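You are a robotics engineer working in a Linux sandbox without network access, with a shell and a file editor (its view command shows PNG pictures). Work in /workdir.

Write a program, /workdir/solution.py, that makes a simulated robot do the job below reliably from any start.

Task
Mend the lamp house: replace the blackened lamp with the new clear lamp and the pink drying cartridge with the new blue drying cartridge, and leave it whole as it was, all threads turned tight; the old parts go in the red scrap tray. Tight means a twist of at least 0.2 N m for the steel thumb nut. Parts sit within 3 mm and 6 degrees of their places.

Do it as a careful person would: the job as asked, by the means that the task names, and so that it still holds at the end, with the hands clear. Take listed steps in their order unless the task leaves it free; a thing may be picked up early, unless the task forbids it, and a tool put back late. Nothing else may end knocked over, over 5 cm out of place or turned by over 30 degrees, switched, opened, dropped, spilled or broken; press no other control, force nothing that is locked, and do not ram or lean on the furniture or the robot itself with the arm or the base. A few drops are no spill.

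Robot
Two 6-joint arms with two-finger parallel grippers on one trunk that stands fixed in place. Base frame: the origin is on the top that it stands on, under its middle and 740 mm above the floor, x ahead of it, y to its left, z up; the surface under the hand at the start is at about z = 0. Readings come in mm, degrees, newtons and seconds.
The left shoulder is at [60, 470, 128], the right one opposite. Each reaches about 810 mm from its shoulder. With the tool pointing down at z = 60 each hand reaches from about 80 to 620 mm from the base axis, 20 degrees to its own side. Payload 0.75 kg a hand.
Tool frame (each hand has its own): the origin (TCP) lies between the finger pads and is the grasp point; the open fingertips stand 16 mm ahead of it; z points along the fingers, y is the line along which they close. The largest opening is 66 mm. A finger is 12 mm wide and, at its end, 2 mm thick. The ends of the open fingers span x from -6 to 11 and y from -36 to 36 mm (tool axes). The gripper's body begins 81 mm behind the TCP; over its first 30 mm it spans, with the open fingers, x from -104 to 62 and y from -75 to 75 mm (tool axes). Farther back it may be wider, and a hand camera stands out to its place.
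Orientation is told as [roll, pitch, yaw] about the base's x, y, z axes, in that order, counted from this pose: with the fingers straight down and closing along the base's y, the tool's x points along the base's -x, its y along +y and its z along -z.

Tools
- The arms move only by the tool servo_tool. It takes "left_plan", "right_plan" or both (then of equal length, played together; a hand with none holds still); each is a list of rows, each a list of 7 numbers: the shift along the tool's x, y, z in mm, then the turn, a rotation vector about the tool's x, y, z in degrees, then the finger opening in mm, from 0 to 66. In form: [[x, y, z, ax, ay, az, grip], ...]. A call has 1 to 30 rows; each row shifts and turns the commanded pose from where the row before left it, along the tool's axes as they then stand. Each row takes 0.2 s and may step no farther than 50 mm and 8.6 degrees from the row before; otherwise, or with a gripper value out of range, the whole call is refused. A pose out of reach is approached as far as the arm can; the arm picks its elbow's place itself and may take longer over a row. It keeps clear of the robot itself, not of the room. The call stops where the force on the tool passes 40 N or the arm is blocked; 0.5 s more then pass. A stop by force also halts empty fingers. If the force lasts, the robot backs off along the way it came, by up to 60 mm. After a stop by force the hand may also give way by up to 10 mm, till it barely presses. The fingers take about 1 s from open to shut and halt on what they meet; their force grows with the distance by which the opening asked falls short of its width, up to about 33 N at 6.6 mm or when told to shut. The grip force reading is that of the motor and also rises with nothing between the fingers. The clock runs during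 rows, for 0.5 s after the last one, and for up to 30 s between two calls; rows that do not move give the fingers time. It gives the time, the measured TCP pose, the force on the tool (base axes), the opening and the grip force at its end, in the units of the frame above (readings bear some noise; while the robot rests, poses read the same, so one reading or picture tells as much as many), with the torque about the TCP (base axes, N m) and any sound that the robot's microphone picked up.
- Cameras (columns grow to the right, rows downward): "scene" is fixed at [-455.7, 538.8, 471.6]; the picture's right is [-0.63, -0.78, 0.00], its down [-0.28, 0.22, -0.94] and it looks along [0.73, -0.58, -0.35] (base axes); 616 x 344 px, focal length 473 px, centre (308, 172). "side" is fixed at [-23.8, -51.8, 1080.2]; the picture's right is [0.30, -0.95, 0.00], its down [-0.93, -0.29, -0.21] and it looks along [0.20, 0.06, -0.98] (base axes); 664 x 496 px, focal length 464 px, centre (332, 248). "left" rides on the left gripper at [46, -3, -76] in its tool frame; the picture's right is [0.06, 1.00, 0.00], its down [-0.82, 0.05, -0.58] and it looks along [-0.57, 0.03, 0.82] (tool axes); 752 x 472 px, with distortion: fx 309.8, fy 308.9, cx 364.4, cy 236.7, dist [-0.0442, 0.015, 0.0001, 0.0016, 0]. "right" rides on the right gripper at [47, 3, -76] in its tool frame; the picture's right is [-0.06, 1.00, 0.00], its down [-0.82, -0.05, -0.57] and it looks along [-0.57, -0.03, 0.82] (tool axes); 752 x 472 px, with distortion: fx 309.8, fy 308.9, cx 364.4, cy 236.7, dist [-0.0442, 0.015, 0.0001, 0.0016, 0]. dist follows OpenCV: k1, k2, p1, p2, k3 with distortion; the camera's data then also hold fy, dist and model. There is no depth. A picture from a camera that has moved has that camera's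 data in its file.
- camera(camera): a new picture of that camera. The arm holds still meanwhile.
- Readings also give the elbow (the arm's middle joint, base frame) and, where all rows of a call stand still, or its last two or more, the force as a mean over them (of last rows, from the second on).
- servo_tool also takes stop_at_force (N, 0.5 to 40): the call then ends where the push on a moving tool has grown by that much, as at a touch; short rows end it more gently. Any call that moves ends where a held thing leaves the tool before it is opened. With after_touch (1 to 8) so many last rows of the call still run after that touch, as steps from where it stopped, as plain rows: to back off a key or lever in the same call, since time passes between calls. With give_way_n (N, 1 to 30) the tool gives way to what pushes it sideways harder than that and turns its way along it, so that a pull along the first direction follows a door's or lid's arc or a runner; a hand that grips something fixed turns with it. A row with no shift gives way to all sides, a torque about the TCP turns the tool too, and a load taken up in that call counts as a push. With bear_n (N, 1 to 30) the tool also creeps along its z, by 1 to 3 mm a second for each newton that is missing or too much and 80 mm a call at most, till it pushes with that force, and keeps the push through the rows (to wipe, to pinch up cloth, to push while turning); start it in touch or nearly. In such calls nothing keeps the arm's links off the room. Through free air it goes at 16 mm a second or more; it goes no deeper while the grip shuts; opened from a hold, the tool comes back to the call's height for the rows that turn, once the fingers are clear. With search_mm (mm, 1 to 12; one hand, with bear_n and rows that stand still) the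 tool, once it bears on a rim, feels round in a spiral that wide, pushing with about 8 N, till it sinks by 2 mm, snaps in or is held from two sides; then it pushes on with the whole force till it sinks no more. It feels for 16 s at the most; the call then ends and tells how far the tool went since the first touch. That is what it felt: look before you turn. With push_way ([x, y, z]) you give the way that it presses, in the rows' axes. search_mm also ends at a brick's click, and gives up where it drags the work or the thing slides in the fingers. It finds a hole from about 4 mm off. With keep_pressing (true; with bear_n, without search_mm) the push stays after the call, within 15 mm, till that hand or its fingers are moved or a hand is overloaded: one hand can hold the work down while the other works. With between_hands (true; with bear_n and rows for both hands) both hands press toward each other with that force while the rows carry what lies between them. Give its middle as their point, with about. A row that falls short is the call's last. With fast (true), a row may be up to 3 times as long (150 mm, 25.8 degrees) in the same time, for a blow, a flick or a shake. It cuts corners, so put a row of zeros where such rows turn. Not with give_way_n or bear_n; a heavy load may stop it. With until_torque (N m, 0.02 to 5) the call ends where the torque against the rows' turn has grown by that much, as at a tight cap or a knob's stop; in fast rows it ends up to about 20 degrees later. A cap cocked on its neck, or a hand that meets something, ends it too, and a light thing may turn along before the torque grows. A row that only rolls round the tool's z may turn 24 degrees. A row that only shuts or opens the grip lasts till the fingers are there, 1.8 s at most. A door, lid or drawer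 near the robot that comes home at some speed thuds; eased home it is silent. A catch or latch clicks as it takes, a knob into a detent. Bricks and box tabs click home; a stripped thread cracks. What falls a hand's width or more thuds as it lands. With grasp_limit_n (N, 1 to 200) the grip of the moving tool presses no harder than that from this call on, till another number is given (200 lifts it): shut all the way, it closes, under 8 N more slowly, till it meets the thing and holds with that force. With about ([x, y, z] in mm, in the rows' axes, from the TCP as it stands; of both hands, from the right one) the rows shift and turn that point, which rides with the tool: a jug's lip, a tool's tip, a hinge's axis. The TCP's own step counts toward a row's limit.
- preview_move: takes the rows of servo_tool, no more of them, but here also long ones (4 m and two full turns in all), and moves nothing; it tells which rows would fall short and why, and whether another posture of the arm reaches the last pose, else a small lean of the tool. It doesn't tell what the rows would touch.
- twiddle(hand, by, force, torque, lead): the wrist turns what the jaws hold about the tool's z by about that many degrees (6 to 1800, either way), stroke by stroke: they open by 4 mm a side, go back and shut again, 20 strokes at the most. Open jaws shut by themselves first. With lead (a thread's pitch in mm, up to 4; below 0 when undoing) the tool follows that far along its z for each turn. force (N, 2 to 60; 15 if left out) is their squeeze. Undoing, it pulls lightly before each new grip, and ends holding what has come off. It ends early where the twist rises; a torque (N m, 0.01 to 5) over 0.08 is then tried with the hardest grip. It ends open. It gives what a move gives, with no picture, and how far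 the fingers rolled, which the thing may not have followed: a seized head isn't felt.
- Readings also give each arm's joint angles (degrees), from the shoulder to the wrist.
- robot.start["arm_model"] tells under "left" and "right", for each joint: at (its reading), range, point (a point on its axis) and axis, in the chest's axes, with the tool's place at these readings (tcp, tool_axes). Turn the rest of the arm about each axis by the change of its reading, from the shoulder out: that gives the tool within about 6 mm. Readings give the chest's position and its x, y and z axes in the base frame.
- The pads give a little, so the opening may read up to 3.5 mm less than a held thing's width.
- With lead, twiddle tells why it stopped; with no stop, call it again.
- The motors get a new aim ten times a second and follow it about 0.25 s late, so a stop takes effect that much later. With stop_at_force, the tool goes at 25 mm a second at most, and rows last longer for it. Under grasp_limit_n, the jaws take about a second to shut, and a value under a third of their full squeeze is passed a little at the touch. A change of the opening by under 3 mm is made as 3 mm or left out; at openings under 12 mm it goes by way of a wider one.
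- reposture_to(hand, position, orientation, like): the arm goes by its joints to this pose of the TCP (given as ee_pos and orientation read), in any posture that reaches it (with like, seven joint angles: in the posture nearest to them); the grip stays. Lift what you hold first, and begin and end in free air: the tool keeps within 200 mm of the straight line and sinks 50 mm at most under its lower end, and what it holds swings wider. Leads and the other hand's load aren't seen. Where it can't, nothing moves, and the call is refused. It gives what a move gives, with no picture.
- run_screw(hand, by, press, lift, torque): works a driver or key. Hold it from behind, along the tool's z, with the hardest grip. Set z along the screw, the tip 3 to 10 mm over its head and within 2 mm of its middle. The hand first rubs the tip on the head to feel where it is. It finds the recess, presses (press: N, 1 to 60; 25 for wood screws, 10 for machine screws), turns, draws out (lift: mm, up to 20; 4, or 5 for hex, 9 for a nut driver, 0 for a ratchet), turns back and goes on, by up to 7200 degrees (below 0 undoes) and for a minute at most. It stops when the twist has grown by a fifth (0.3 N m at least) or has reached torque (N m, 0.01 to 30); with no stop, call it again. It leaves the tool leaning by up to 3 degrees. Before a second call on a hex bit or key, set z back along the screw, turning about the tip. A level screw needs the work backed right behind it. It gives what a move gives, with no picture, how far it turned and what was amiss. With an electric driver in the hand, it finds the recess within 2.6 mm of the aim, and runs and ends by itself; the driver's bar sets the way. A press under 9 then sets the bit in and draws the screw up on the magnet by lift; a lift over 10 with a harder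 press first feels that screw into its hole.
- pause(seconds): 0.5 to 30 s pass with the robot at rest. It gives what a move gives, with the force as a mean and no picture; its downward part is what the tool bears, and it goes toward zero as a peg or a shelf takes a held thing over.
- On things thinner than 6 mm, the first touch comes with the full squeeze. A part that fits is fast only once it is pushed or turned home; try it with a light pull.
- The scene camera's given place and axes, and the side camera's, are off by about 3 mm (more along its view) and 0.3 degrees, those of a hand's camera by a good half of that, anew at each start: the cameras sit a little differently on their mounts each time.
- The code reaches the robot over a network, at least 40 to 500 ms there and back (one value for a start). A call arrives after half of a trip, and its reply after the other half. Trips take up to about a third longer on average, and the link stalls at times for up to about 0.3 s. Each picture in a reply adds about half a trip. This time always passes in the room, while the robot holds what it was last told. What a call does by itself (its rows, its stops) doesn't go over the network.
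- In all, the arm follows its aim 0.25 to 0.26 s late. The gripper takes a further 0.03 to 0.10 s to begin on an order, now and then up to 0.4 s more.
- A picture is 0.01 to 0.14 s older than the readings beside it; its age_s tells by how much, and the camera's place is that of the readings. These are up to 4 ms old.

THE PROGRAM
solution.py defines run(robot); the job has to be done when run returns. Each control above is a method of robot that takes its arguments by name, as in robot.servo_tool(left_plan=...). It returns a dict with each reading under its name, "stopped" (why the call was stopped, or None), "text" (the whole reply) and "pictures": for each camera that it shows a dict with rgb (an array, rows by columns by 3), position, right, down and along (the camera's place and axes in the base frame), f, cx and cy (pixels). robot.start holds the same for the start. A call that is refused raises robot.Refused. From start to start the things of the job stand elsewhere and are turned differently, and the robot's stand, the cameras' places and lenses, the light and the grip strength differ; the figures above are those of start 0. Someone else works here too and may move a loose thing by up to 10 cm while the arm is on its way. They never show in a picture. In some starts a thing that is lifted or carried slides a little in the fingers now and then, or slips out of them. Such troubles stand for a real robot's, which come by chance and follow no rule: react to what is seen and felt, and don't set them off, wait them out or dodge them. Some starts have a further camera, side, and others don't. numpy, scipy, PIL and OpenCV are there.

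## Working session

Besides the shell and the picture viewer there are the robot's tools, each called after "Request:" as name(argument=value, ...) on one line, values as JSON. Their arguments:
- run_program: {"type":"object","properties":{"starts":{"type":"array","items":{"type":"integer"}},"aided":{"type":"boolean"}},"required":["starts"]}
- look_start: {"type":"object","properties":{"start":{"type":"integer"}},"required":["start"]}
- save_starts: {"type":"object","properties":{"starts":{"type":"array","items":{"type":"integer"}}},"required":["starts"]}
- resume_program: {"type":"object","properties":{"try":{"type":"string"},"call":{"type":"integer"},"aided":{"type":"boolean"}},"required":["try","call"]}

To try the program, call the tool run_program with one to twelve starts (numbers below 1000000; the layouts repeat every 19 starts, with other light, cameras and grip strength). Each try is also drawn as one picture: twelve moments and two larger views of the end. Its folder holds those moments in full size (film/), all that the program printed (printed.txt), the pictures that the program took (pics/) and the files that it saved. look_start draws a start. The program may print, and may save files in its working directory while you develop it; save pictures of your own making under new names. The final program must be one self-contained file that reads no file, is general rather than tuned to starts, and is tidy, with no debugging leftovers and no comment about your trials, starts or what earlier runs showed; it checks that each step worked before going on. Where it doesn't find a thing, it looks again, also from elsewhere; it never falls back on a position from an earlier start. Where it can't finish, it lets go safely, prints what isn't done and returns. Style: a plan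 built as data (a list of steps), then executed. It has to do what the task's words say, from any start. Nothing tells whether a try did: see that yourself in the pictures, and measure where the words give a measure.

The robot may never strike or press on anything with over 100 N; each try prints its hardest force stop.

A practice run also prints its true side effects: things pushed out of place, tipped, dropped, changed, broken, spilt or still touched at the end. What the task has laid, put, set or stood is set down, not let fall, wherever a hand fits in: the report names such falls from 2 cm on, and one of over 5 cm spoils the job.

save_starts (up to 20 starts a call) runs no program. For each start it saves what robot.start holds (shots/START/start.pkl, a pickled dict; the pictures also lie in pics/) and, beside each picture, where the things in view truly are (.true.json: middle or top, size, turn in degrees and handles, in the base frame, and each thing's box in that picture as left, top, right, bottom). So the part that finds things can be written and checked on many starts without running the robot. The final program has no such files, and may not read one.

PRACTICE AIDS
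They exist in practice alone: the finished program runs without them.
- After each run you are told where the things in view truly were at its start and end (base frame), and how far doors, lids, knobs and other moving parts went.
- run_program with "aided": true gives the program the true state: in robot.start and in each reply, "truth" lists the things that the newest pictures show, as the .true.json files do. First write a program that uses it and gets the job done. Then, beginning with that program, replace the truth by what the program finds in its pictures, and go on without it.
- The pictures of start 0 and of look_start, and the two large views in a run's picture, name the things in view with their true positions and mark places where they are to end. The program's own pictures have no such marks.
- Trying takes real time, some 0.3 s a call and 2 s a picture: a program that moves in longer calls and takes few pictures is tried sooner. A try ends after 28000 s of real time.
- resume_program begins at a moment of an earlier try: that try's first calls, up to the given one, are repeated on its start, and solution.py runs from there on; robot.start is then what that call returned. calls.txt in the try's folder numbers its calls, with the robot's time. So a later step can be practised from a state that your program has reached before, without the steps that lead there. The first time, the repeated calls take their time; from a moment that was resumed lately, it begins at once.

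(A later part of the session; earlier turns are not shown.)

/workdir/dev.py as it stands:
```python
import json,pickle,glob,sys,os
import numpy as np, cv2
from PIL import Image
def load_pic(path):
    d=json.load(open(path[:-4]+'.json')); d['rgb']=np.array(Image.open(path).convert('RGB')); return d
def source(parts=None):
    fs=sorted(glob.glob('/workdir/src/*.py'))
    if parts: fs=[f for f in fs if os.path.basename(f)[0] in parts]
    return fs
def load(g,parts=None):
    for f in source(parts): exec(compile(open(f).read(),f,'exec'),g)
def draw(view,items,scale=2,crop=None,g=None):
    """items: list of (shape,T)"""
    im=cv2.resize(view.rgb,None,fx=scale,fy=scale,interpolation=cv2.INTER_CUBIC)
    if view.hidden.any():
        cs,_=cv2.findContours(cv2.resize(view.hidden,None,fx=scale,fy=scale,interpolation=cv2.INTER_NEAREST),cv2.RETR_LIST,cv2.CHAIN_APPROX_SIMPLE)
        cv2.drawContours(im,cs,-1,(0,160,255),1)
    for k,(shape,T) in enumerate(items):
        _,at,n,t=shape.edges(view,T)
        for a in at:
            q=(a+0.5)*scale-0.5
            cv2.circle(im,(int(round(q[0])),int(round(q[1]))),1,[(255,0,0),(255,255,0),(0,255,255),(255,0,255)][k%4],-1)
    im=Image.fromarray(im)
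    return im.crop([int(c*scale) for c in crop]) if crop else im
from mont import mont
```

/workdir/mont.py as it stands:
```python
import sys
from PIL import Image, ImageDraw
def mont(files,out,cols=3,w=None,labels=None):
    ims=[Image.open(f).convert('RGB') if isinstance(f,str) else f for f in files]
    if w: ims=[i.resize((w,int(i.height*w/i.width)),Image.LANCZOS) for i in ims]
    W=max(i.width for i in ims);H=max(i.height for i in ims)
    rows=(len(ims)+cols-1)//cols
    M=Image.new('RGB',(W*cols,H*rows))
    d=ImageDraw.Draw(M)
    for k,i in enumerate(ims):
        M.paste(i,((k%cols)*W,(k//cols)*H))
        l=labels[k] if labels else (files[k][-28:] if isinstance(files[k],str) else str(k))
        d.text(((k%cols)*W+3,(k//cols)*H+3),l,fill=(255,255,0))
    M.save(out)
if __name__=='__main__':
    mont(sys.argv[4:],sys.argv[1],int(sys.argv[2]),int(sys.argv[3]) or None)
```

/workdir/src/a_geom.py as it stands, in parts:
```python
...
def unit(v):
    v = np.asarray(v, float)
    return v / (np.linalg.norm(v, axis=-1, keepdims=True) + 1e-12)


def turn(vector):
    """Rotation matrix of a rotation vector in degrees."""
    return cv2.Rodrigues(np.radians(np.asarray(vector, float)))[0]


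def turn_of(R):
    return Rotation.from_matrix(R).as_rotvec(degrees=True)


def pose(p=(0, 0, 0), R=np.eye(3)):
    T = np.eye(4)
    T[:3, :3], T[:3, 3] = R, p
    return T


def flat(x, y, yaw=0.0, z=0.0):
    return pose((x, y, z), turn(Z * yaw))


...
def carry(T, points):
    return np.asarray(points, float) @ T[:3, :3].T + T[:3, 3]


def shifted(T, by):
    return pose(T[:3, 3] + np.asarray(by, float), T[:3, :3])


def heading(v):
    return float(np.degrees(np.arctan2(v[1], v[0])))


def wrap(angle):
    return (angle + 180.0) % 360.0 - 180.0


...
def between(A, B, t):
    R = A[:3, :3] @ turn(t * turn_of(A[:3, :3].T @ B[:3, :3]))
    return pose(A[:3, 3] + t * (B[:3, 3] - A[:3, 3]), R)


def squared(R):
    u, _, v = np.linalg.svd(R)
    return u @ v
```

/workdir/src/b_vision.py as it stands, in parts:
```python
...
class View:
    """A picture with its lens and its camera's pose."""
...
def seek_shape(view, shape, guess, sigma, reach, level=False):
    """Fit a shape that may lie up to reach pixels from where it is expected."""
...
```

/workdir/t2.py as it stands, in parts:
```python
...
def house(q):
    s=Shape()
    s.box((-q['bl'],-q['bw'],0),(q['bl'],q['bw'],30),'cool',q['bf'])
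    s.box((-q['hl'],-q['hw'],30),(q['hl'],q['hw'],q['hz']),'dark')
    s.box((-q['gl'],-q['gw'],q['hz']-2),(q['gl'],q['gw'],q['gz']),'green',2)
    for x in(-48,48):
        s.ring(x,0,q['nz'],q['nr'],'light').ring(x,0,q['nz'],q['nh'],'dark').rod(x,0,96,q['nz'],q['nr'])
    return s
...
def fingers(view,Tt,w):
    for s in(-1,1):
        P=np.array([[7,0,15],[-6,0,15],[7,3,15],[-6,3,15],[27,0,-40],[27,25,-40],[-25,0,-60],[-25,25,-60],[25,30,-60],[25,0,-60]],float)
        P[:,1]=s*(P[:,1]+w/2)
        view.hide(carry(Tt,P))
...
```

View /workdir/v/a.png

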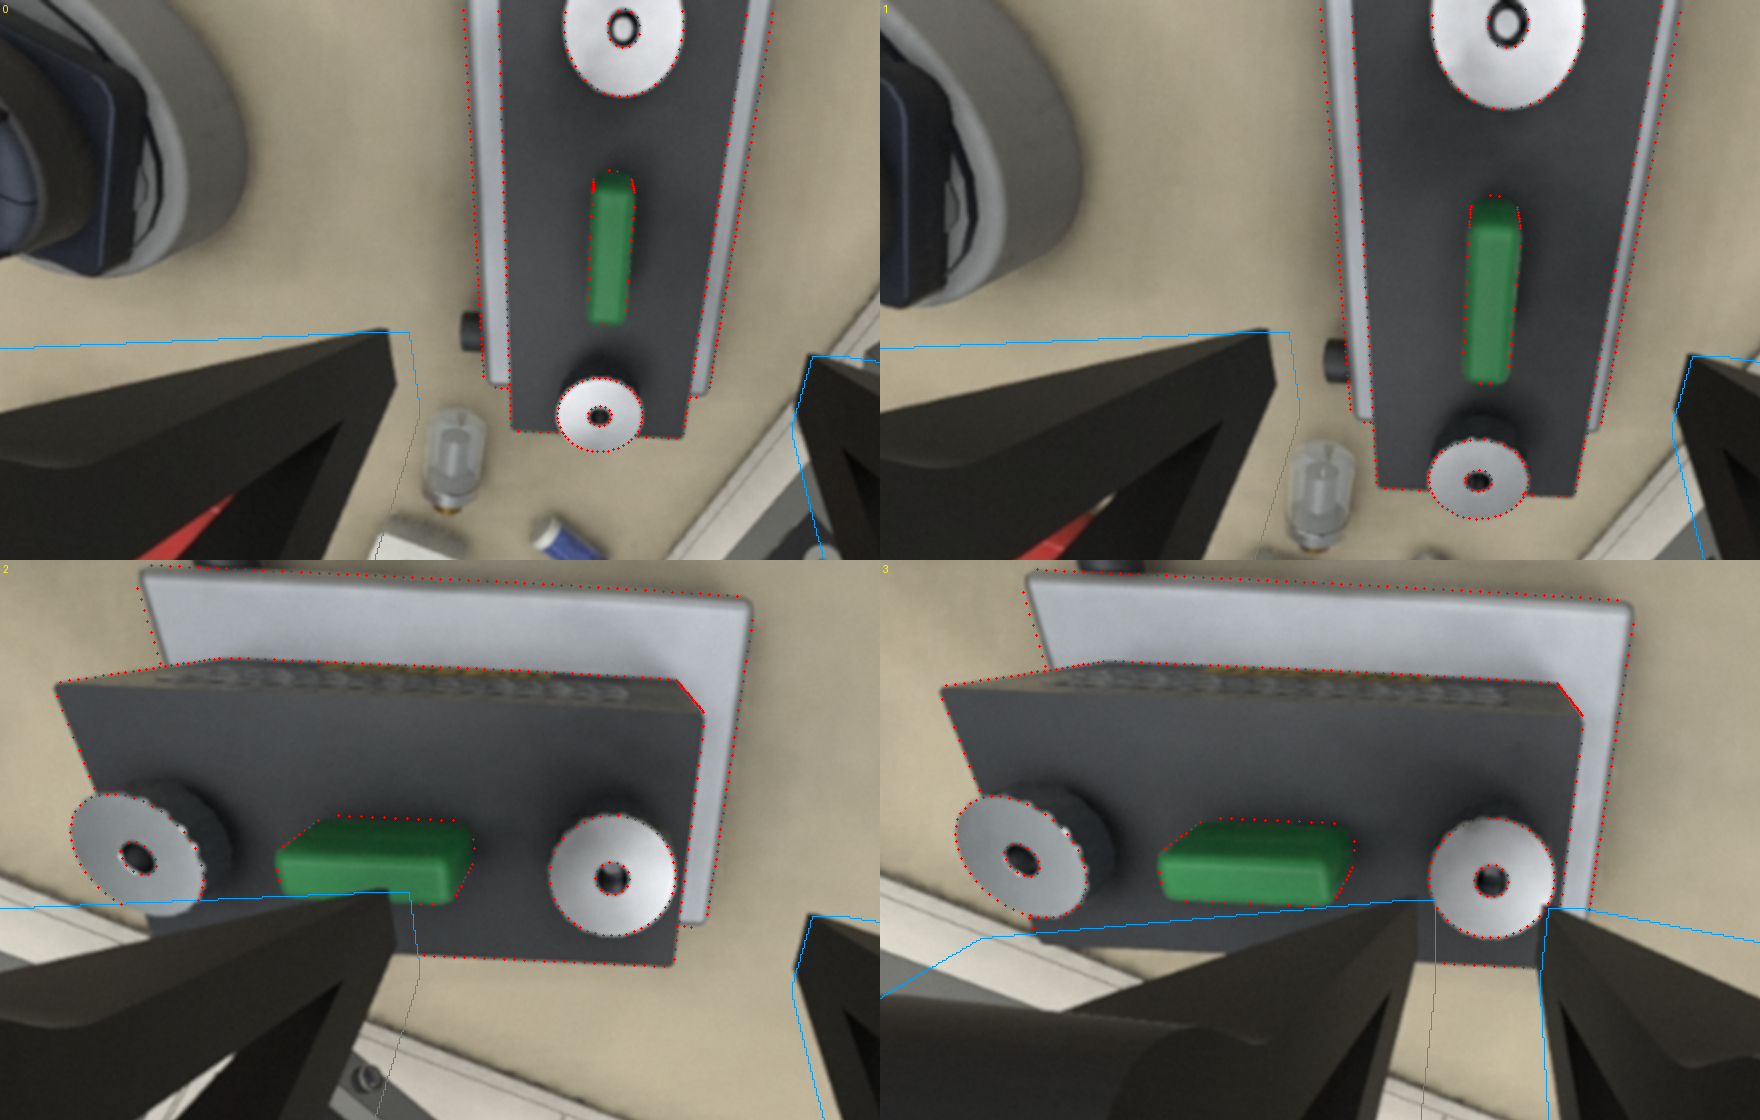

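```bash
cd /workdir; cat > src/c_kin.py <<'E'


# ------------------------------------------------------------------ arm kinematics

def signed_angle(a, b, axis):
    return np.degrees(np.arctan2(np.einsum("...i,...i", np.cross(a, b), axis),
                                 np.einsum("...i,...i", a, b)
                                 - np.einsum("...i,...i", a, axis) * np.einsum("...i,...i", b, axis)))


class Kinematics:
    """Closed-form kinematics of a waist, shoulder, elbow and ball wrist, from the arm's model."""

    JOINTS = [0, 1, 3, 4, 5, 6]

    def __init__(self, model, chest):
        self.at = np.array(model["at"], float)[self.JOINTS]
        self.range = np.array(model["range"], float)[self.JOINTS]
        self.points = carry(chest, np.array(model["point"], float)[self.JOINTS])
        self.axes = unit(np.array(model["axis"], float)[self.JOINTS] @ chest[:3, :3].T)
        self.tool = chest @ pose(model["tcp"], squared(np.array(model["tool_axes"], float).T))
        self.shoulder, elbow, wrist = self.points[[1, 2, 4]]
        self.upper, self.fore = np.linalg.norm(elbow - self.shoulder), np.linalg.norm(wrist - elbow)
        self.hand = np.linalg.norm(self.tool[:3, 3] - wrist)
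        pitch = self.axes[1]
        ahead, fore, tool_z = unit(np.cross(pitch, Z)), unit(wrist - elbow), self.tool[:3, 2]
        self.signs = np.sign([self.axes[0] @ Z, 1, self.axes[2] @ pitch, self.axes[3] @ fore,
                              self.axes[4] @ np.cross(fore, tool_z), self.axes[5] @ tool_z])
        if (wrist - self.shoulder) @ ahead < 0:
            self.signs[1:3] *= -1
        self.zero = self.at - self.signs * self._solve(self.tool[None])[0][0]

    def _solve(self, T):
        wrist = T[:, :3, 3] - self.hand * T[:, :3, 2]
        way = wrist - self.shoulder
        span = np.linalg.norm(way, axis=1)
        ahead = unit(way * [1, 1, 0])
        pitch = np.cross(Z, ahead)
        lift = np.arccos(np.clip((self.upper ** 2 + span ** 2 - self.fore ** 2) / (2 * self.upper * span), -1, 1))
        lean = (np.arccos(way[:, 2] / span) - lift)[:, None]
        upper = np.sin(lean) * ahead + np.cos(lean) * Z
        elbow = self.shoulder + self.upper * upper
        fore, tool_z = unit(wrist - elbow), T[:, :3, 2]
        hinge = unit(np.cross(fore, tool_z))
        angles = np.stack([np.degrees(np.arctan2(ahead[:, 1], ahead[:, 0])), np.degrees(lean[:, 0]),
                           signed_angle(upper, fore, pitch), signed_angle(pitch, hinge, fore),
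                           signed_angle(fore, tool_z, hinge), signed_angle(hinge, T[:, :3, 1], tool_z)], 1)
        return angles, elbow, wrist, self.upper + self.fore - span

    def solve(self, T):
        """For poses T: joint angles, elbows, wrists, and the room left in degrees (below 0: out of reach)."""
        angles, elbow, wrist, slack = self._solve(np.asarray(T).reshape(-1, 4, 4))
        q = wrap(self.zero + self.signs * angles)
        room = np.minimum(q - self.range[:, 0], self.range[:, 1] - q).min(1)
        return q, elbow, wrist, np.minimum.reduce([room, slack - 6, angles[:, 4] - 14])

    def forward(self, q):
        T = np.eye(4)
        for point, axis, change in zip(self.points, self.axes, np.asarray(q, float) - self.at):
            T = T @ pose(point, turn(axis * change)) @ pose(-point)
        return T @ self.tool
E
cat > t3.py <<'E'
from dev import *
load(globals(),'abc')
d=pickle.load(open('shots/3/start.pkl','rb'))
for h in('left','right'):
    k=Kinematics(d['arm_model'][h],pose(d['chest position'],np.array(d['chest axes']).T))
    print(k.signs,k.zero,k.upper,k.fore,k.hand)
    for q in([60,5.3,77.7,-.2,97.5,59.7],[20,30,80,40,60,-100],[-30,-20,120,-70,30,150]):
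        T=k.forward(q); print(T[:3,3].round(1),k.solve(T)[0].round(1),k.solve(T)[3])
    for z in(17,60,110,160,220,280,340):
        T=np.array([pose((60+r,470*(1 if h=='left' else -1),z),DOWN) for r in range(100,700,5)])
        ok=np.arange(100,700,5)[k.solve(T)[3]>0]; print(z,ok.min(),ok.max())
E
python3 t3.py
cat > solution.py <<'E'
import sys; sys.path.insert(0,'/workdir')
from dev import *
load(globals(),'abc')
LOG=[]
class A:
    def __init__(s,robot,h):
        s.robot,s.h=robot,h; r=robot.start; s.take(r)
        s.kin=Kinematics(r['arm_model'][h],pose(r['chest position'],np.array(r['chest axes']).T)); s.g=66
    def take(s,r):
        s.r=r; s.T=pose(r[s.h+'_ee_pos'],Rotation.from_euler('xyz',r[s.h+'_orientation'],degrees=True).as_matrix()@DOWN); return r
    def go(s,T,g=None,**k):
        if g is not None: s.g=g
        d,a=gap(s.T,T); n=int(max(1,np.ceil(d/35),np.ceil(a/8)))
        rows=[]
        for i in range(n):
            D=inv(between(s.T,T,i/n))@between(s.T,T,(i+1)/n)
            rows.append([float(x) for x in(*D[:3,3],*turn_of(D[:3,:3]),s.g)])
        for i in range(0,n,30): s.take(s.robot.servo_tool(**{s.h+'_plan':rows[i:i+30]},**k))
        if s.r['stopped']: print('stopped',s.r['stopped'])
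    def settle(s,T,n=5):
        o=[]
        for i in range(n):
            s.go(T); d,a=gap(s.T,T); o.append('%.1f/%.1f'%(d,a))
            if d<.6 and a<.4: break
        print('settle',o)
    def look(s,tag):
        r=s.take(s.robot.camera(camera=s.h)); p=r['pictures'][s.h]
        LOG.append(dict(tag=tag,h=s.h,pic=p,T=s.T,q=r[s.h+'_joint angles'],w=r[s.h+'_gripper_width']))
def run(robot):
    t={x['name']:x for x in robot.start['truth']}
    H=flat(*t['lamp hood']['centre'][:2],t['lamp hood']['yaw'])
    arms=[A(robot,h) for h in('left','right')]
    park=lambda a:pose((230,370*(1 if a.h=='left' else -1),290),DOWN)
    for a in arms:
        a.go(pose((250,a.T[1,3],290),DOWN)); a.go(park(a))
    for a in arms:
        az=heading(H[:3,3]-a.kin.shoulder)
        a.go(shifted(a.T,(-10,0,0)),66)
        a.go(pose((200,a.T[1,3],60),turn(Z*(-30 if a.h=='left' else 30))@DOWN))
        if a.h=='left':
          for g in(66,45,30,15,0,66):
            a.go(a.T,g); a.look('fingers')
        a.go(park(a))
        for yaw,tx,ty,z in[(0,0,0,180),(70,0,0,180),(-70,0,0,180),(0,0,-35,200),(0,35,0,200),(0,-35,0,200)]:
            T=pose(H[:3,3]+(0,0,z),turn(Z*az)@turn([tx,ty,0])@turn(Z*yaw)@DOWN)
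            T=shifted(T,-T[:3,2]*[1,1,0]*80)
            if a.kin.solve(T)[3][0]<2 or (a.kin.solve(T)[2][0][0]<120): continue
            a.settle(T); a.look('house')
        a.go(shifted(a.T,(0,0,50))); a.go(park(a))
    pickle.dump(dict(H=H,log=LOG),open('log.pkl','wb'))
E
```

```text
[-1.  1.  1. -1.  1. -1.] [ -0.02166523 -11.22738555  11.2314293    0.03325168   0.03034369
  -0.0521979 ] 305.93445481965574 299.9461844364819 199.73887954181876
[252.4 138.7 258.2] [[60.   5.3 77.7 -0.2 97.5 59.7]] [28.49311393]
[522.2 183.6  97. ] [[  20.    30.    80.    40.1   60.  -100.1]] [39.99377067]
[371.2 758.  314.8] [[-30.  -20.  120.  -70.   30.1 150.1]] [16.06907079]
17 100 590
60 100 585
110 100 570
160 100 550
220 100 520
280 100 485
340 100 435
[1. 1. 1. 1. 1. 1.] [-4.50808988e-03 -1.12267453e+01  1.12389946e+01  3.79992448e-02
  1.68438211e-02 -5.60851475e-02] 305.8409242589919 299.9974389909494 199.74098227618393
[ 252.3 -138.4  258.2] [[60.   5.3 77.7 -0.2 97.5 59.7]] [28.49461807]
[ 522.1 -183.4   97. ] [[  20.    30.    80.    40.1   60.  -100. ]] [39.98962301]
[ 371.  -757.7  314.6] [[-30.  -20.  120.  -70.   30.1 150.1]] [16.07149839]
17 100 590
60 100 585
110 100 570
160 100 550
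220 100 520
280 100 485
340 100 435
```

Request:
run_program(starts=[4,13,15,16,17,22], aided=true)

```text
start 4: the program crashed; ended at 10 s after 8 calls; force stops 0; side effects: none; picture: runs/004_start4/film.png
truly, at the start (base frame, mm): lamp house base middle [169.0, 72.0, 52.0], turned -130.0 degrees; lamp hood middle [173.0, 68.0, 75.0], turned -130.0 degrees; blue drying cartridge middle [177.0, -67.0, 10.0], turned 171.0 degrees; clear lamp middle [243.0, -100.0, 14.0], turned 44.0 degrees; steel thumb nut middle [204.0, 105.0, 104.0], turned -130.0 degrees; steel thumb nut middle [142.0, 32.0, 104.0], turned -130.0 degrees; lamp scrap top [30.0, -240.0, 4.0], turned -90.0 degrees; leaflet middle [423.0, 37.0, 133.0], turned -97.0 degrees; spares holder middle [180.0, -240.0, 10.0], turned -90.0 degrees; red scrap tray middle [30.0, -240.0, 15.0], turned -90.0 degrees
truly, at the end (base frame, mm): lamp house base middle [169.0, 72.0, 52.0], turned -130.0 degrees; lamp hood middle [173.0, 68.0, 75.0], turned -130.0 degrees; blue drying cartridge middle [177.0, -67.0, 10.0], turned 171.0 degrees; clear lamp middle [243.0, -100.0, 14.0], turned 44.0 degrees; steel thumb nut middle [204.0, 105.0, 104.0], turned -130.0 degrees; steel thumb nut middle [142.0, 32.0, 104.0], turned -130.0 degrees; lamp scrap top [30.0, -240.0, 4.0], turned -90.0 degrees; spares holder middle [180.0, -240.0, 10.0], turned -90.0 degrees; red scrap tray middle [30.0, -240.0, 15.0], turned -90.0 degrees; leaflet middle [423.0, 37.0, 133.0], turned -97.0 degrees
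Traceback (most recent call last):
  File "solution.py", line 42, in run
    a.go(a.T,g); a.look('fingers')
                 ~~~~~~^^^^^^^^^^^
  File "solution.py", line 27, in look
    r=s.take(s.robot.camera(camera=s.h)); p=r['pictures'][s.h]
  File "solution.py", line 10, in take
    s.r=r; s.T=pose(r[s.h+'_ee_pos'],Rotation.from_euler('xyz',r[s.h+'_orientation'],degrees=True).as_matrix()@DOWN); return r
                    ~^^^^^^^^^^^^^^^
KeyError: 'left_ee_pos'

start 13: the program crashed; ended at 11 s after 8 calls; force stops 0; side effects: none; picture: runs/004_start13/film.png
truly, at the start (base frame, mm): lamp house base middle [161.0, 2.0, 52.0], turned -73.0 degrees; lamp hood middle [165.0, 4.0, 75.0], turned -73.0 degrees; blue drying cartridge middle [224.0, -126.0, 10.0], turned 175.0 degrees; clear lamp middle [174.0, -196.0, 14.0], turned 149.0 degrees; steel thumb nut middle [151.0, 50.0, 104.0], turned -73.0 degrees; steel thumb nut middle [180.0, -42.0, 104.0], turned -73.0 degrees; lamp scrap top [80.0, -240.0, 4.0], turned -90.0 degrees; leaflet middle [406.0, 65.0, 133.0], turned -80.0 degrees; spares holder middle [230.0, -240.0, 10.0], turned -90.0 degrees; red scrap tray middle [80.0, -240.0, 15.0], turned -90.0 degrees
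truly, at the end (base frame, mm): lamp house base middle [161.0, 2.0, 52.0], turned -73.0 degrees; lamp hood middle [165.0, 4.0, 75.0], turned -73.0 degrees; blue drying cartridge middle [224.0, -126.0, 10.0], turned 175.0 degrees; clear lamp middle [174.0, -196.0, 14.0], turned 149.0 degrees; steel thumb nut middle [151.0, 50.0, 104.0], turned -73.0 degrees; steel thumb nut middle [180.0, -42.0, 104.0], turned -73.0 degrees; lamp scrap top [80.0, -240.0, 4.0], turned -90.0 degrees; spares holder middle [230.0, -240.0, 10.0], turned -90.0 degrees; red scrap tray middle [80.0, -240.0, 15.0], turned -90.0 degrees; leaflet middle [406.0, 65.0, 133.0], turned -80.0 degrees
Traceback (most recent call last):
  File "solution.py", line 42, in run
    a.go(a.T,g); a.look('fingers')
                 ~~~~~~^^^^^^^^^^^
  File "solution.py", line 27, in look
    r=s.take(s.robot.camera(camera=s.h)); p=r['pictures'][s.h]
  File "solution.py", line 10, in take
    s.r=r; s.T=pose(r[s.h+'_ee_pos'],Rotation.from_euler('xyz',r[s.h+'_orientation'],degrees=True).as_matrix()@DOWN); return r
                    ~^^^^^^^^^^^^^^^
KeyError: 'left_ee_pos'

start 15: the program crashed; ended at 11 s after 8 calls; force stops 0; side effects: none; picture: runs/004_start15/film.png
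truly, at the start (base frame, mm): lamp house base middle [152.0, 45.0, 52.0], turned -75.0 degrees; lamp hood middle [157.0, 46.0, 75.0], turned -75.0 degrees; blue drying cartridge middle [118.0, -113.0, 10.0], turned -4.0 degrees; clear lamp middle [361.0, -214.0, 14.0], turned -57.0 degrees; steel thumb nut middle [145.0, 93.0, 104.0], turned -75.0 degrees; steel thumb nut middle [169.0, 0.0, 104.0], turned -75.0 degrees; lamp scrap top [80.0, -240.0, 4.0], turned -90.0 degrees; leaflet middle [448.0, 81.0, 133.0], turned -74.0 degrees; spares holder middle [230.0, -240.0, 10.0], turned -90.0 degrees; red scrap tray middle [80.0, -240.0, 15.0], turned -90.0 degrees
truly, at the end (base frame, mm): lamp house base middle [152.0, 45.0, 52.0], turned -75.0 degrees; lamp hood middle [157.0, 46.0, 75.0], turned -75.0 degrees; blue drying cartridge middle [118.0, -113.0, 10.0], turned -4.0 degrees; clear lamp middle [361.0, -214.0, 14.0], turned -57.0 degrees; steel thumb nut middle [145.0, 93.0, 104.0], turned -75.0 degrees; steel thumb nut middle [169.0, 0.0, 104.0], turned -75.0 degrees; lamp scrap top [80.0, -240.0, 4.0], turned -90.0 degrees; spares holder middle [230.0, -240.0, 10.0], turned -90.0 degrees; red scrap tray middle [80.0, -240.0, 15.0], turned -90.0 degrees; leaflet middle [448.0, 81.0, 133.0], turned -74.0 degrees
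Traceback (most recent call last):
  File "solution.py", line 42, in run
    a.go(a.T,g); a.look('fingers')
                 ~~~~~~^^^^^^^^^^^
  File "solution.py", line 27, in look
    r=s.take(s.robot.camera(camera=s.h)); p=r['pictures'][s.h]
  File "solution.py", line 10, in take
    s.r=r; s.T=pose(r[s.h+'_ee_pos'],Rotation.from_euler('xyz',r[s.h+'_orientation'],degrees=True).as_matrix()@DOWN); return r
                    ~^^^^^^^^^^^^^^^
KeyError: 'left_ee_pos'

start 16: the program crashed; ended at 12 s after 8 calls; force stops 0; side effects: none; picture: runs/004_start16/film.png
truly, at the start (base frame, mm): lamp house base middle [140.0, 56.0, 52.0], turned -83.0 degrees; lamp hood middle [145.0, 56.0, 75.0], turned -83.0 degrees; blue drying cartridge middle [125.0, -90.0, 10.0], turned -146.0 degrees; clear lamp middle [238.0, -306.0, 14.0], turned -166.0 degrees; steel thumb nut middle [139.0, 104.0, 104.0], turned -83.0 degrees; steel thumb nut middle [151.0, 9.0, 104.0], turned -83.0 degrees; lamp scrap top [30.0, -240.0, 4.0], turned -90.0 degrees; leaflet middle [392.0, 37.0, 133.0], turned -104.0 degrees; spares holder middle [180.0, -240.0, 10.0], turned -90.0 degrees; red scrap tray middle [30.0, -240.0, 15.0], turned -90.0 degrees
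truly, at the end (base frame, mm): lamp house base middle [140.0, 56.0, 52.0], turned -83.0 degrees; lamp hood middle [145.0, 56.0, 75.0], turned -83.0 degrees; blue drying cartridge middle [125.0, -90.0, 10.0], turned -146.0 degrees; clear lamp middle [238.0, -306.0, 14.0], turned -166.0 degrees; steel thumb nut middle [139.0, 104.0, 104.0], turned -83.0 degrees; steel thumb nut middle [151.0, 9.0, 104.0], turned -83.0 degrees; lamp scrap top [30.0, -240.0, 4.0], turned -90.0 degrees; spares holder middle [180.0, -240.0, 10.0], turned -90.0 degrees; red scrap tray middle [30.0, -240.0, 15.0], turned -90.0 degrees; leaflet middle [392.0, 37.0, 133.0], turned -104.0 degrees
Traceback (most recent call last):
  File "solution.py", line 42, in run
    a.go(a.T,g); a.look('fingers')
                 ~~~~~~^^^^^^^^^^^
  File "solution.py", line 27, in look
    r=s.take(s.robot.camera(camera=s.h)); p=r['pictures'][s.h]
  File "solution.py", line 10, in take
    s.r=r; s.T=pose(r[s.h+'_ee_pos'],Rotation.from_euler('xyz',r[s.h+'_orientation'],degrees=True).as_matrix()@DOWN); return r
                    ~^^^^^^^^^^^^^^^
KeyError: 'left_ee_pos'

start 17: the program crashed; ended at 12 s after 8 calls; force stops 0; side effects: none; picture: runs/004_start17/film.png
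truly, at the start (base frame, mm): lamp house base middle [142.0, 55.0, 52.0], turned -100.0 degrees; lamp hood middle [147.0, 54.0, 75.0], turned -100.0 degrees; blue drying cartridge middle [275.0, -144.0, 10.0], turned 106.0 degrees; clear lamp middle [262.0, -52.0, 14.0], turned 1.0 degrees; steel thumb nut middle [155.0, 101.0, 104.0], turned -100.0 degrees; steel thumb nut middle [138.0, 7.0, 104.0], turned -100.0 degrees; lamp scrap top [30.0, -240.0, 4.0], turned -90.0 degrees; leaflet middle [413.0, 112.0, 133.0], turned -88.0 degrees; spares holder middle [180.0, -240.0, 10.0], turned -90.0 degrees; red scrap tray middle [30.0, -240.0, 15.0], turned -90.0 degrees
truly, at the end (base frame, mm): lamp house base middle [142.0, 55.0, 52.0], turned -100.0 degrees; lamp hood middle [147.0, 54.0, 75.0], turned -100.0 degrees; blue drying cartridge middle [275.0, -144.0, 10.0], turned 106.0 degrees; clear lamp middle [262.0, -52.0, 14.0], turned 1.0 degrees; steel thumb nut middle [155.0, 101.0, 104.0], turned -100.0 degrees; steel thumb nut middle [138.0, 7.0, 104.0], turned -100.0 degrees; lamp scrap top [30.0, -240.0, 4.0], turned -90.0 degrees; spares holder middle [180.0, -240.0, 10.0], turned -90.0 degrees; leaflet middle [413.0, 112.0, 133.0], turned -88.0 degrees; red scrap tray middle [30.0, -240.0, 15.0], turned -90.0 degrees
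Traceback (most recent call last):
  File "solution.py", line 42, in run
    a.go(a.T,g); a.look('fingers')
                 ~~~~~~^^^^^^^^^^^
  File "solution.py", line 27, in look
    r=s.take(s.robot.camera(camera=s.h)); p=r['pictures'][s.h]
  File "solution.py", line 10, in take
    s.r=r; s.T=pose(r[s.h+'_ee_pos'],Rotation.from_euler('xyz',r[s.h+'_orientation'],degrees=True).as_matrix()@DOWN); return r
                    ~^^^^^^^^^^^^^^^
KeyError: 'left_ee_pos'

start 22: the program crashed; ended at 10 s after 8 calls; force stops 0; side effects: none; picture: runs/004_start22/film.png
truly, at the start (base frame, mm): lamp house base middle [175.0, 71.0, 52.0], turned -64.0 degrees; lamp hood middle [180.0, 73.0, 75.0], turned -64.0 degrees; blue drying cartridge middle [257.0, -110.0, 10.0], turned 161.0 degrees; clear lamp middle [175.0, -81.0, 14.0], turned 24.0 degrees; steel thumb nut middle [159.0, 117.0, 104.0], turned -64.0 degrees; steel thumb nut middle [201.0, 30.0, 104.0], turned -64.0 degrees; lamp scrap top [30.0, -240.0, 4.0], turned -90.0 degrees; leaflet middle [404.0, 73.0, 133.0], turned -89.0 degrees; spares holder middle [180.0, -240.0, 10.0], turned -90.0 degrees; red scrap tray middle [30.0, -240.0, 15.0], turned -90.0 degrees
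truly, at the end (base frame, mm): lamp house base middle [175.0, 71.0, 52.0], turned -64.0 degrees; lamp hood middle [180.0, 73.0, 75.0], turned -64.0 degrees; blue drying cartridge middle [257.0, -110.0, 10.0], turned 161.0 degrees; clear lamp middle [175.0, -81.0, 14.0], turned 24.0 degrees; steel thumb nut middle [159.0, 117.0, 104.0], turned -64.0 degrees; steel thumb nut middle [201.0, 30.0, 104.0], turned -64.0 degrees; lamp scrap top [30.0, -240.0, 4.0], turned -90.0 degrees; spares holder middle [180.0, -240.0, 10.0], turned -90.0 degrees; leaflet middle [404.0, 73.0, 133.0], turned -89.0 degrees; red scrap tray middle [30.0, -240.0, 15.0], turned -90.0 degrees
Traceback (most recent call last):
  File "solution.py", line 42, in run
    a.go(a.T,g); a.look('fingers')
                 ~~~~~~^^^^^^^^^^^
  File "solution.py", line 27, in look
    r=s.take(s.robot.camera(camera=s.h)); p=r['pictures'][s.h]
  File "solution.py", line 10, in take
    s.r=r; s.T=pose(r[s.h+'_ee_pos'],Rotation.from_euler('xyz',r[s.h+'_orientation'],degrees=True).as_matrix()@DOWN); return r
                    ~^^^^^^^^^^^^^^^
KeyError: 'left_ee_pos'
```

```bash
cd /workdir; sed -i "s/r=s.take(s.robot.camera(camera=s.h)); p=r\['pictures'\]\[s.h\]/r=s.r; p=s.robot.camera(camera=s.h)['pictures'][s.h]/" solution.py
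```

```text
(no output)
```

Request:
run_program(starts=[4,13,15,16,22], aided=true)

```text
start 4: the program ran to its end; ended at 71 s after 62 calls; force stops 0; side effects: none; picture: runs/005_start4/film.png
truly, at the start (base frame, mm): lamp house base middle [169.0, 72.0, 52.0], turned -130.0 degrees; lamp hood middle [173.0, 68.0, 75.0], turned -130.0 degrees; blue drying cartridge middle [177.0, -67.0, 10.0], turned 171.0 degrees; clear lamp middle [243.0, -100.0, 14.0], turned 44.0 degrees; steel thumb nut middle [204.0, 105.0, 104.0], turned -130.0 degrees; steel thumb nut middle [142.0, 32.0, 104.0], turned -130.0 degrees; lamp scrap top [30.0, -240.0, 4.0], turned -90.0 degrees; leaflet middle [423.0, 37.0, 133.0], turned -97.0 degrees; spares holder middle [180.0, -240.0, 10.0], turned -90.0 degrees; red scrap tray middle [30.0, -240.0, 15.0], turned -90.0 degrees
truly, at the end (base frame, mm): lamp house base middle [169.0, 72.0, 52.0], turned -130.0 degrees; lamp hood middle [173.0, 68.0, 75.0], turned -130.0 degrees; blue drying cartridge middle [177.0, -67.0, 10.0], turned 171.0 degrees; clear lamp middle [243.0, -100.0, 14.0], turned 44.0 degrees; steel thumb nut middle [204.0, 105.0, 104.0], turned -130.0 degrees; steel thumb nut middle [142.0, 32.0, 104.0], turned -130.0 degrees; lamp scrap top [30.0, -240.0, 4.0], turned -90.0 degrees; spares holder middle [180.0, -240.0, 10.0], turned -90.0 degrees; red scrap tray middle [30.0, -240.0, 15.0], turned -90.0 degrees; leaflet middle [423.0, 37.0, 133.0], turned -97.0 degrees
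settle ['8.3/1.8', '3.8/0.6', '2.7/0.4', '3.0/0.5', '2.7/0.7']
settle ['1.1/0.2', '0.7/0.2', '0.6/0.2', '1.7/0.2', '1.8/0.3']
settle ['2.4/0.5', '2.4/0.6', '1.2/0.3', '1.3/0.2', '1.0/0.3']
settle ['3.9/0.7', '0.6/0.5', '1.0/0.4', '4.9/0.8', '1.7/0.4']
settle ['4.0/0.9', '4.6/0.6', '1.4/0.1', '1.5/0.5', '1.7/0.4']
settle ['11.4/1.8', '3.9/0.2', '3.8/0.1', '1.2/0.1', '2.0/0.4']

start 13: the program ran to its end; ended at 104 s after 86 calls; force stops 0; side effects: none; picture: runs/005_start13/film.png
truly, at the start (base frame, mm): lamp house base middle [161.0, 2.0, 52.0], turned -73.0 degrees; lamp hood middle [165.0, 4.0, 75.0], turned -73.0 degrees; blue drying cartridge middle [224.0, -126.0, 10.0], turned 175.0 degrees; clear lamp middle [174.0, -196.0, 14.0], turned 149.0 degrees; steel thumb nut middle [151.0, 50.0, 104.0], turned -73.0 degrees; steel thumb nut middle [180.0, -42.0, 104.0], turned -73.0 degrees; lamp scrap top [80.0, -240.0, 4.0], turned -90.0 degrees; leaflet middle [406.0, 65.0, 133.0], turned -80.0 degrees; spares holder middle [230.0, -240.0, 10.0], turned -90.0 degrees; red scrap tray middle [80.0, -240.0, 15.0], turned -90.0 degrees
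truly, at the end (base frame, mm): lamp house base middle [161.0, 2.0, 52.0], turned -73.0 degrees; lamp hood middle [165.0, 4.0, 75.0], turned -73.0 degrees; blue drying cartridge middle [224.0, -126.0, 10.0], turned 175.0 degrees; clear lamp middle [174.0, -196.0, 14.0], turned 149.0 degrees; steel thumb nut middle [151.0, 50.0, 104.0], turned -73.0 degrees; steel thumb nut middle [180.0, -42.0, 104.0], turned -73.0 degrees; lamp scrap top [80.0, -240.0, 4.0], turned -90.0 degrees; spares holder middle [230.0, -240.0, 10.0], turned -90.0 degrees; red scrap tray middle [80.0, -240.0, 15.0], turned -90.0 degrees; leaflet middle [406.0, 65.0, 133.0], turned -80.0 degrees
settle ['6.2/1.5', '3.2/0.3', '5.9/0.3', '4.2/0.8', '2.0/0.5']
settle ['3.0/0.3', '2.6/0.8', '2.7/0.0', '1.5/0.0', '0.4/0.0']
settle ['2.2/0.7', '2.0/0.1', '2.8/0.5', '3.5/0.3', '3.5/0.8']
settle ['6.1/1.1', '3.5/0.6', '3.0/0.5', '1.2/0.3', '3.6/0.8']
settle ['1.9/0.4', '1.4/0.4', '2.0/0.2', '4.1/0.5', '4.1/0.5']
settle ['11.1/1.9', '3.2/0.1', '4.6/0.1', '3.2/0.3', '1.4/0.2']
settle ['1.5/0.4', '0.9/0.5', '1.3/0.4', '1.7/0.5', '1.3/0.2']
settle ['4.3/0.4', '4.2/0.9', '2.8/0.4', '1.8/0.6', '1.2/0.5']
settle ['7.6/1.2', '1.7/0.4', '1.0/0.4', '2.3/0.3', '1.7/0.4']
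settle ['5.6/0.8', '4.2/0.5', '5.7/0.9', '5.7/0.9', '1.9/0.4']

start 15: the program ran to its end; ended at 92 s after 86 calls; force stops 0; side effects: none; picture: runs/005_start15/film.png
truly, at the start (base frame, mm): lamp house base middle [152.0, 45.0, 52.0], turned -75.0 degrees; lamp hood middle [157.0, 46.0, 75.0], turned -75.0 degrees; blue drying cartridge middle [118.0, -113.0, 10.0], turned -4.0 degrees; clear lamp middle [361.0, -214.0, 14.0], turned -57.0 degrees; steel thumb nut middle [145.0, 93.0, 104.0], turned -75.0 degrees; steel thumb nut middle [169.0, 0.0, 104.0], turned -75.0 degrees; lamp scrap top [80.0, -240.0, 4.0], turned -90.0 degrees; leaflet middle [448.0, 81.0, 133.0], turned -74.0 degrees; spares holder middle [230.0, -240.0, 10.0], turned -90.0 degrees; red scrap tray middle [80.0, -240.0, 15.0], turned -90.0 degrees
truly, at the end (base frame, mm): lamp house base middle [152.0, 45.0, 52.0], turned -75.0 degrees; lamp hood middle [157.0, 46.0, 75.0], turned -75.0 degrees; blue drying cartridge middle [118.0, -113.0, 10.0], turned -4.0 degrees; clear lamp middle [361.0, -214.0, 14.0], turned -57.0 degrees; steel thumb nut middle [145.0, 93.0, 104.0], turned -75.0 degrees; steel thumb nut middle [169.0, 0.0, 104.0], turned -75.0 degrees; lamp scrap top [80.0, -240.0, 4.0], turned -90.0 degrees; spares holder middle [230.0, -240.0, 10.0], turned -90.0 degrees; red scrap tray middle [80.0, -240.0, 15.0], turned -90.0 degrees; leaflet middle [448.0, 81.0, 133.0], turned -74.0 degrees
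settle ['6.7/1.5', '5.5/0.2', '2.7/0.2', '2.4/0.3', '1.6/0.2']
settle ['1.6/0.7', '2.9/0.4', '2.9/0.1', '3.8/0.3', '4.2/0.9']
settle ['2.3/0.6', '2.8/0.4', '1.8/0.3', '1.8/0.5', '1.9/0.3']
settle ['2.5/0.4', '2.0/0.7', '1.9/0.5', '2.1/0.6', '1.9/0.4']
settle ['0.8/0.1', '0.9/0.2', '0.7/0.2', '1.4/0.3', '2.7/0.3']
settle ['11.4/1.6', '11.3/0.9', '0.9/0.2', '1.4/0.4', '1.1/0.2']
settle ['2.3/0.7', '5.0/0.7', '4.2/0.5', '3.5/0.5', '2.5/0.1']
settle ['1.8/0.3', '1.7/0.5', '1.6/0.4', '5.7/0.2', '3.9/0.8']
settle ['5.5/0.8', '5.2/0.9', '3.0/0.4', '3.3/0.4', '0.3/0.4']
settle ['4.1/0.4', '3.9/0.7', '5.3/0.7', '5.2/0.8', '1.8/0.3']

start 16: the program ran to its end; ended at 98 s after 68 calls; force stops 0; side effects: none; picture: runs/005_start16/film.png
truly, at the start (base frame, mm): lamp house base middle [140.0, 56.0, 52.0], turned -83.0 degrees; lamp hood middle [145.0, 56.0, 75.0], turned -83.0 degrees; blue drying cartridge middle [125.0, -90.0, 10.0], turned -146.0 degrees; clear lamp middle [238.0, -306.0, 14.0], turned -166.0 degrees; steel thumb nut middle [139.0, 104.0, 104.0], turned -83.0 degrees; steel thumb nut middle [151.0, 9.0, 104.0], turned -83.0 degrees; lamp scrap top [30.0, -240.0, 4.0], turned -90.0 degrees; leaflet middle [392.0, 37.0, 133.0], turned -104.0 degrees; spares holder middle [180.0, -240.0, 10.0], turned -90.0 degrees; red scrap tray middle [30.0, -240.0, 15.0], turned -90.0 degrees
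truly, at the end (base frame, mm): lamp house base middle [140.0, 56.0, 52.0], turned -83.0 degrees; lamp hood middle [145.0, 56.0, 75.0], turned -83.0 degrees; blue drying cartridge middle [125.0, -90.0, 10.0], turned -146.0 degrees; clear lamp middle [238.0, -306.0, 14.0], turned -166.0 degrees; steel thumb nut middle [139.0, 104.0, 104.0], turned -83.0 degrees; steel thumb nut middle [151.0, 9.0, 104.0], turned -83.0 degrees; lamp scrap top [30.0, -240.0, 4.0], turned -90.0 degrees; spares holder middle [180.0, -240.0, 10.0], turned -90.0 degrees; red scrap tray middle [30.0, -240.0, 15.0], turned -90.0 degrees; leaflet middle [392.0, 37.0, 133.0], turned -104.0 degrees
settle ['7.3/1.6', '2.5/0.4', '2.8/0.3', '3.5/0.3', '2.4/0.4']
settle ['1.4/0.4', '1.9/0.3', '1.1/0.5', '1.3/0.5', '1.4/0.1']
settle ['0.9/0.3', '0.9/0.3', '0.9/0.3', '2.3/0.4', '2.3/0.5']
settle ['4.9/1.3', '2.6/0.4', '1.3/0.4', '1.9/0.4', '2.4/0.4']
settle ['11.5/1.6', '10.5/0.8', '1.4/0.3', '1.6/0.4', '2.5/0.3']
settle ['2.8/0.9', '4.4/0.2', '4.6/0.9', '2.0/0.6', '3.1/0.6']
settle ['7.8/1.2', '5.8/0.6', '1.7/0.5', '2.1/0.2', '3.0/0.8']

start 22: the program ran to its end; ended at 69 s after 58 calls; force stops 0; side effects: none; picture: runs/005_start22/film.png
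truly, at the start (base frame, mm): lamp house base middle [175.0, 71.0, 52.0], turned -64.0 degrees; lamp hood middle [180.0, 73.0, 75.0], turned -64.0 degrees; blue drying cartridge middle [257.0, -110.0, 10.0], turned 161.0 degrees; clear lamp middle [175.0, -81.0, 14.0], turned 24.0 degrees; steel thumb nut middle [159.0, 117.0, 104.0], turned -64.0 degrees; steel thumb nut middle [201.0, 30.0, 104.0], turned -64.0 degrees; lamp scrap top [30.0, -240.0, 4.0], turned -90.0 degrees; leaflet middle [404.0, 73.0, 133.0], turned -89.0 degrees; spares holder middle [180.0, -240.0, 10.0], turned -90.0 degrees; red scrap tray middle [30.0, -240.0, 15.0], turned -90.0 degrees
truly, at the end (base frame, mm): lamp house base middle [175.0, 71.0, 52.0], turned -64.0 degrees; lamp hood middle [180.0, 73.0, 75.0], turned -64.0 degrees; blue drying cartridge middle [257.0, -110.0, 10.0], turned 161.0 degrees; clear lamp middle [175.0, -81.0, 14.0], turned 24.0 degrees; steel thumb nut middle [159.0, 117.0, 104.0], turned -64.0 degrees; steel thumb nut middle [201.0, 30.0, 104.0], turned -64.0 degrees; lamp scrap top [30.0, -240.0, 4.0], turned -90.0 degrees; spares holder middle [180.0, -240.0, 10.0], turned -90.0 degrees; red scrap tray middle [30.0, -240.0, 15.0], turned -90.0 degrees; leaflet middle [404.0, 73.0, 133.0], turned -89.0 degrees
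settle ['5.3/1.5', '3.8/0.2', '3.4/0.3', '3.2/0.5', '1.9/0.5']
settle ['0.8/0.4', '0.9/0.2', '1.0/0.2', '1.9/0.3', '2.0/0.1']
settle ['2.6/0.9', '2.3/0.6', '0.7/0.3', '0.3/0.3']
settle ['4.9/1.0', '0.5/0.0']
settle ['3.5/0.9', '0.8/0.4', '1.4/0.6', '3.9/0.4', '3.8/0.6']
settle ['11.8/2.1', '2.4/0.5', '4.4/0.5', '4.9/0.3', '7.2/1.1']
```

```bash
cd /workdir; cat > t4.py <<'E'
from t2 import *
q['bf']=5
for s in(4,13,15,16,22):
    L=pickle.load(open(f'runs/005_start{s}/log.pkl','rb')); T0=L['H']; print(s)
    for e in L['log']:
        if e['tag']!='house': continue
        v=View(e['pic']); Tt=e['T']; fingers(v,Tt,66)
        f=seek_shape(v,house(q),T0,[15,15,15,4,4,4],40)
        E=T0@inv(f.T); Tr=E@Tt
        print(' ',e['h'][0],np.round(e['q']).astype(int)[[0,1,3,4,5,6]],round(f.share,2),f.count,'tcp',(Tr[:3,3]-Tt[:3,3]).round(1),'rot',turn_of(E[:3,:3]).round(1))
E
python3 t4.py
```

```text
4
  l [74 12 84  0 84  0] 0.92 332 tcp [-7.4 -7.2 -2.2] rot [-2.2  1.5  1.3]
  l [74 12 84  0 84 70] 0.96 389 tcp [-6.5 -6.2 -1.8] rot [-2.5  1.7  1.3]
  l [ 74  12  84   0  84 -70] 0.94 292 tcp [-8.7 -7.  -1.7] rot [-1.8  1.   1.3]
  l [ 74 -18 121   1  42   0] 0.82 206 tcp [-6.  -7.   3.2] rot [-2.1  1.5  1.4]
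  l [ 53  18  78  33  97 -21] 0.86 381 tcp [-4.6 -7.5  1.3] rot [-2.2  0.5  2.2]
  r [78  7 94  0 45  0] 0.84 224 tcp [0.9 3.5 1.5] rot [-0.2 -1.   0.4]
13
  l [77 24 65  0 90  0] 0.93 393 tcp [6.  8.3 1.5] rot [ 2.9  2.4 -3.1]
  l [77 24 65  0 90 70] 0.87 334 tcp [7.6 8.3 1.1] rot [ 2.7  2.2 -3. ]
  l [ 77  24  66   0  91 -70] 0.86 356 tcp [ 4.6 10.   1.4] rot [ 2.8  2.  -3. ]
  l [ 77  -6 110   0  42   0] 0.86 267 tcp [ 7.   7.2 -4. ] rot [ 3.1  0.5 -2.3]
  l [ 59  31  58  34 102 -14] 0.8 305 tcp [6.1 6.7 6.2] rot [-0.1  2.4 -4.4]
  r [78 26 62  0 92  0] 0.97 366 tcp [-7.9 -1.1  4. ] rot [ 2.   3.1 -3.6]
  r [ 78  26  62   0  92 -70] 0.94 277 tcp [-5.3 -1.9  3.4] rot [ 2.3  2.6 -3.5]
  r [77 26 62  0 91 70] 0.84 333 tcp [-9.   1.3  3.7] rot [ 2.2  3.  -3.5]
  r [ 77  -5 108   0  42   0] 0.91 266 tcp [-5.9 -3.4  4.6] rot [ 2.3  4.  -4. ]
  r [ 59  33  55  34 103 -14] 0.85 332 tcp [-3.6 -1.3  9.9] rot [ 1.6  2.5 -3.8]
15
  l [77 15 80  0 86  0] 0.92 296 tcp [-10.7 -10.6  -1.3] rot [-3.9  2.7  2.4]
  l [77 15 79  0 86 70] 0.85 369 tcp [-8.6 -9.  -1.4] rot [-4.1  2.5  2.4]
  l [ 77  15  79   0  86 -70] 0.97 294 tcp [-12.4  -9.   -1.4] rot [-4.1  2.8  2.4]
  l [ 77 -14 118   0  42   0] 0.82 201 tcp [-8.1 -7.9  6.3] rot [-4.   2.7  2.7]
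  l [ 57  22  73  33  98 -19] 0.76 199 tcp [ -5.6 -11.5   3.4] rot [-3.9  1.3  4.2]
  r [79 37 44  0 99  0] 0.99 393 tcp [ 8.1 -5.4 -4.7] rot [-3.4 -1.2 -0.8]
  r [ 79  37  44   0  99 -70] 0.95 387 tcp [ 7.8 -6.8 -4.1] rot [-3.2 -1.6 -0.8]
  r [ 79  38  43   0 100  70] 0.92 352 tcp [ 8.8 -4.7 -4.5] rot [-3.3 -1.3 -0.8]
  r [ 80   2 100   0  44   1] 0.92 294 tcp [ 7.3 -3.9 -8.6] rot [-3.2 -0.5 -0.1]
  r [ 62  46  30  36 111  -6] 0.72 318 tcp [ 5.4 -5.2 -5.8] rot [-3.9 -0.9  0.5]
16
  l [78 13 83  0 85  0] 0.93 339 tcp [-0.7 -1.9  2.7] rot [-0.6  0.2  0.4]
  l [78 12 83  0 85 70] 0.91 376 tcp [-0.6 -2.9  2.9] rot [-0.8  0.2  0.4]
  l [ 78  13  83   0  85 -70] 0.96 377 tcp [ 0.2 -1.2  2.9] rot [-0.6  0.   0.4]
  l [ 58  19  77  33  97 -21] 0.78 271 tcp [ 0.3 -1.4  2.6] rot [-0.3 -0.1  0.5]
  r [ 81  40  38   0 102   0] 0.99 340 tcp [ 0.8  6.8 -2.9] rot [-0.4 -3.8  2.9]
  r [ 81  40  38   0 102 -70] 0.91 357 tcp [-1.   6.2 -3.2] rot [-0.  -3.8  2.9]
  r [ 81  40  38   0 101  70] 0.96 345 tcp [ 1.7  5.3 -2.9] rot [-0.3 -3.7  2.9]
22
  l [73 11 85  0 84  0] 0.98 359 tcp [ 0.4 -0.5  4.4] rot [-0.6  0.1 -0.2]
  l [73 11 85  0 84 70] 0.9 377 tcp [-1.3 -1.3  4.1] rot [-0.6  0.1 -0.2]
  l [ 73  11  85   0  84 -70] 0.94 378 tcp [ 1.6 -1.8  4.2] rot [-0.7 -0.1 -0.2]
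  l [ 73 -18 121   0  42   0] 0.88 229 tcp [-0.6  1.4  3.6] rot [-0.5 -0.4 -0. ]
  l [ 52  18  79  32  97 -21] 0.79 250 tcp [2.7 0.4 3. ] rot [-0.8 -0.4  0.2]
  r [78  8 93  0 45  0] 0.89 291 tcp [ 6.1 -4.7 -1.6] rot [-2.2 -1.2 -0.1]
```

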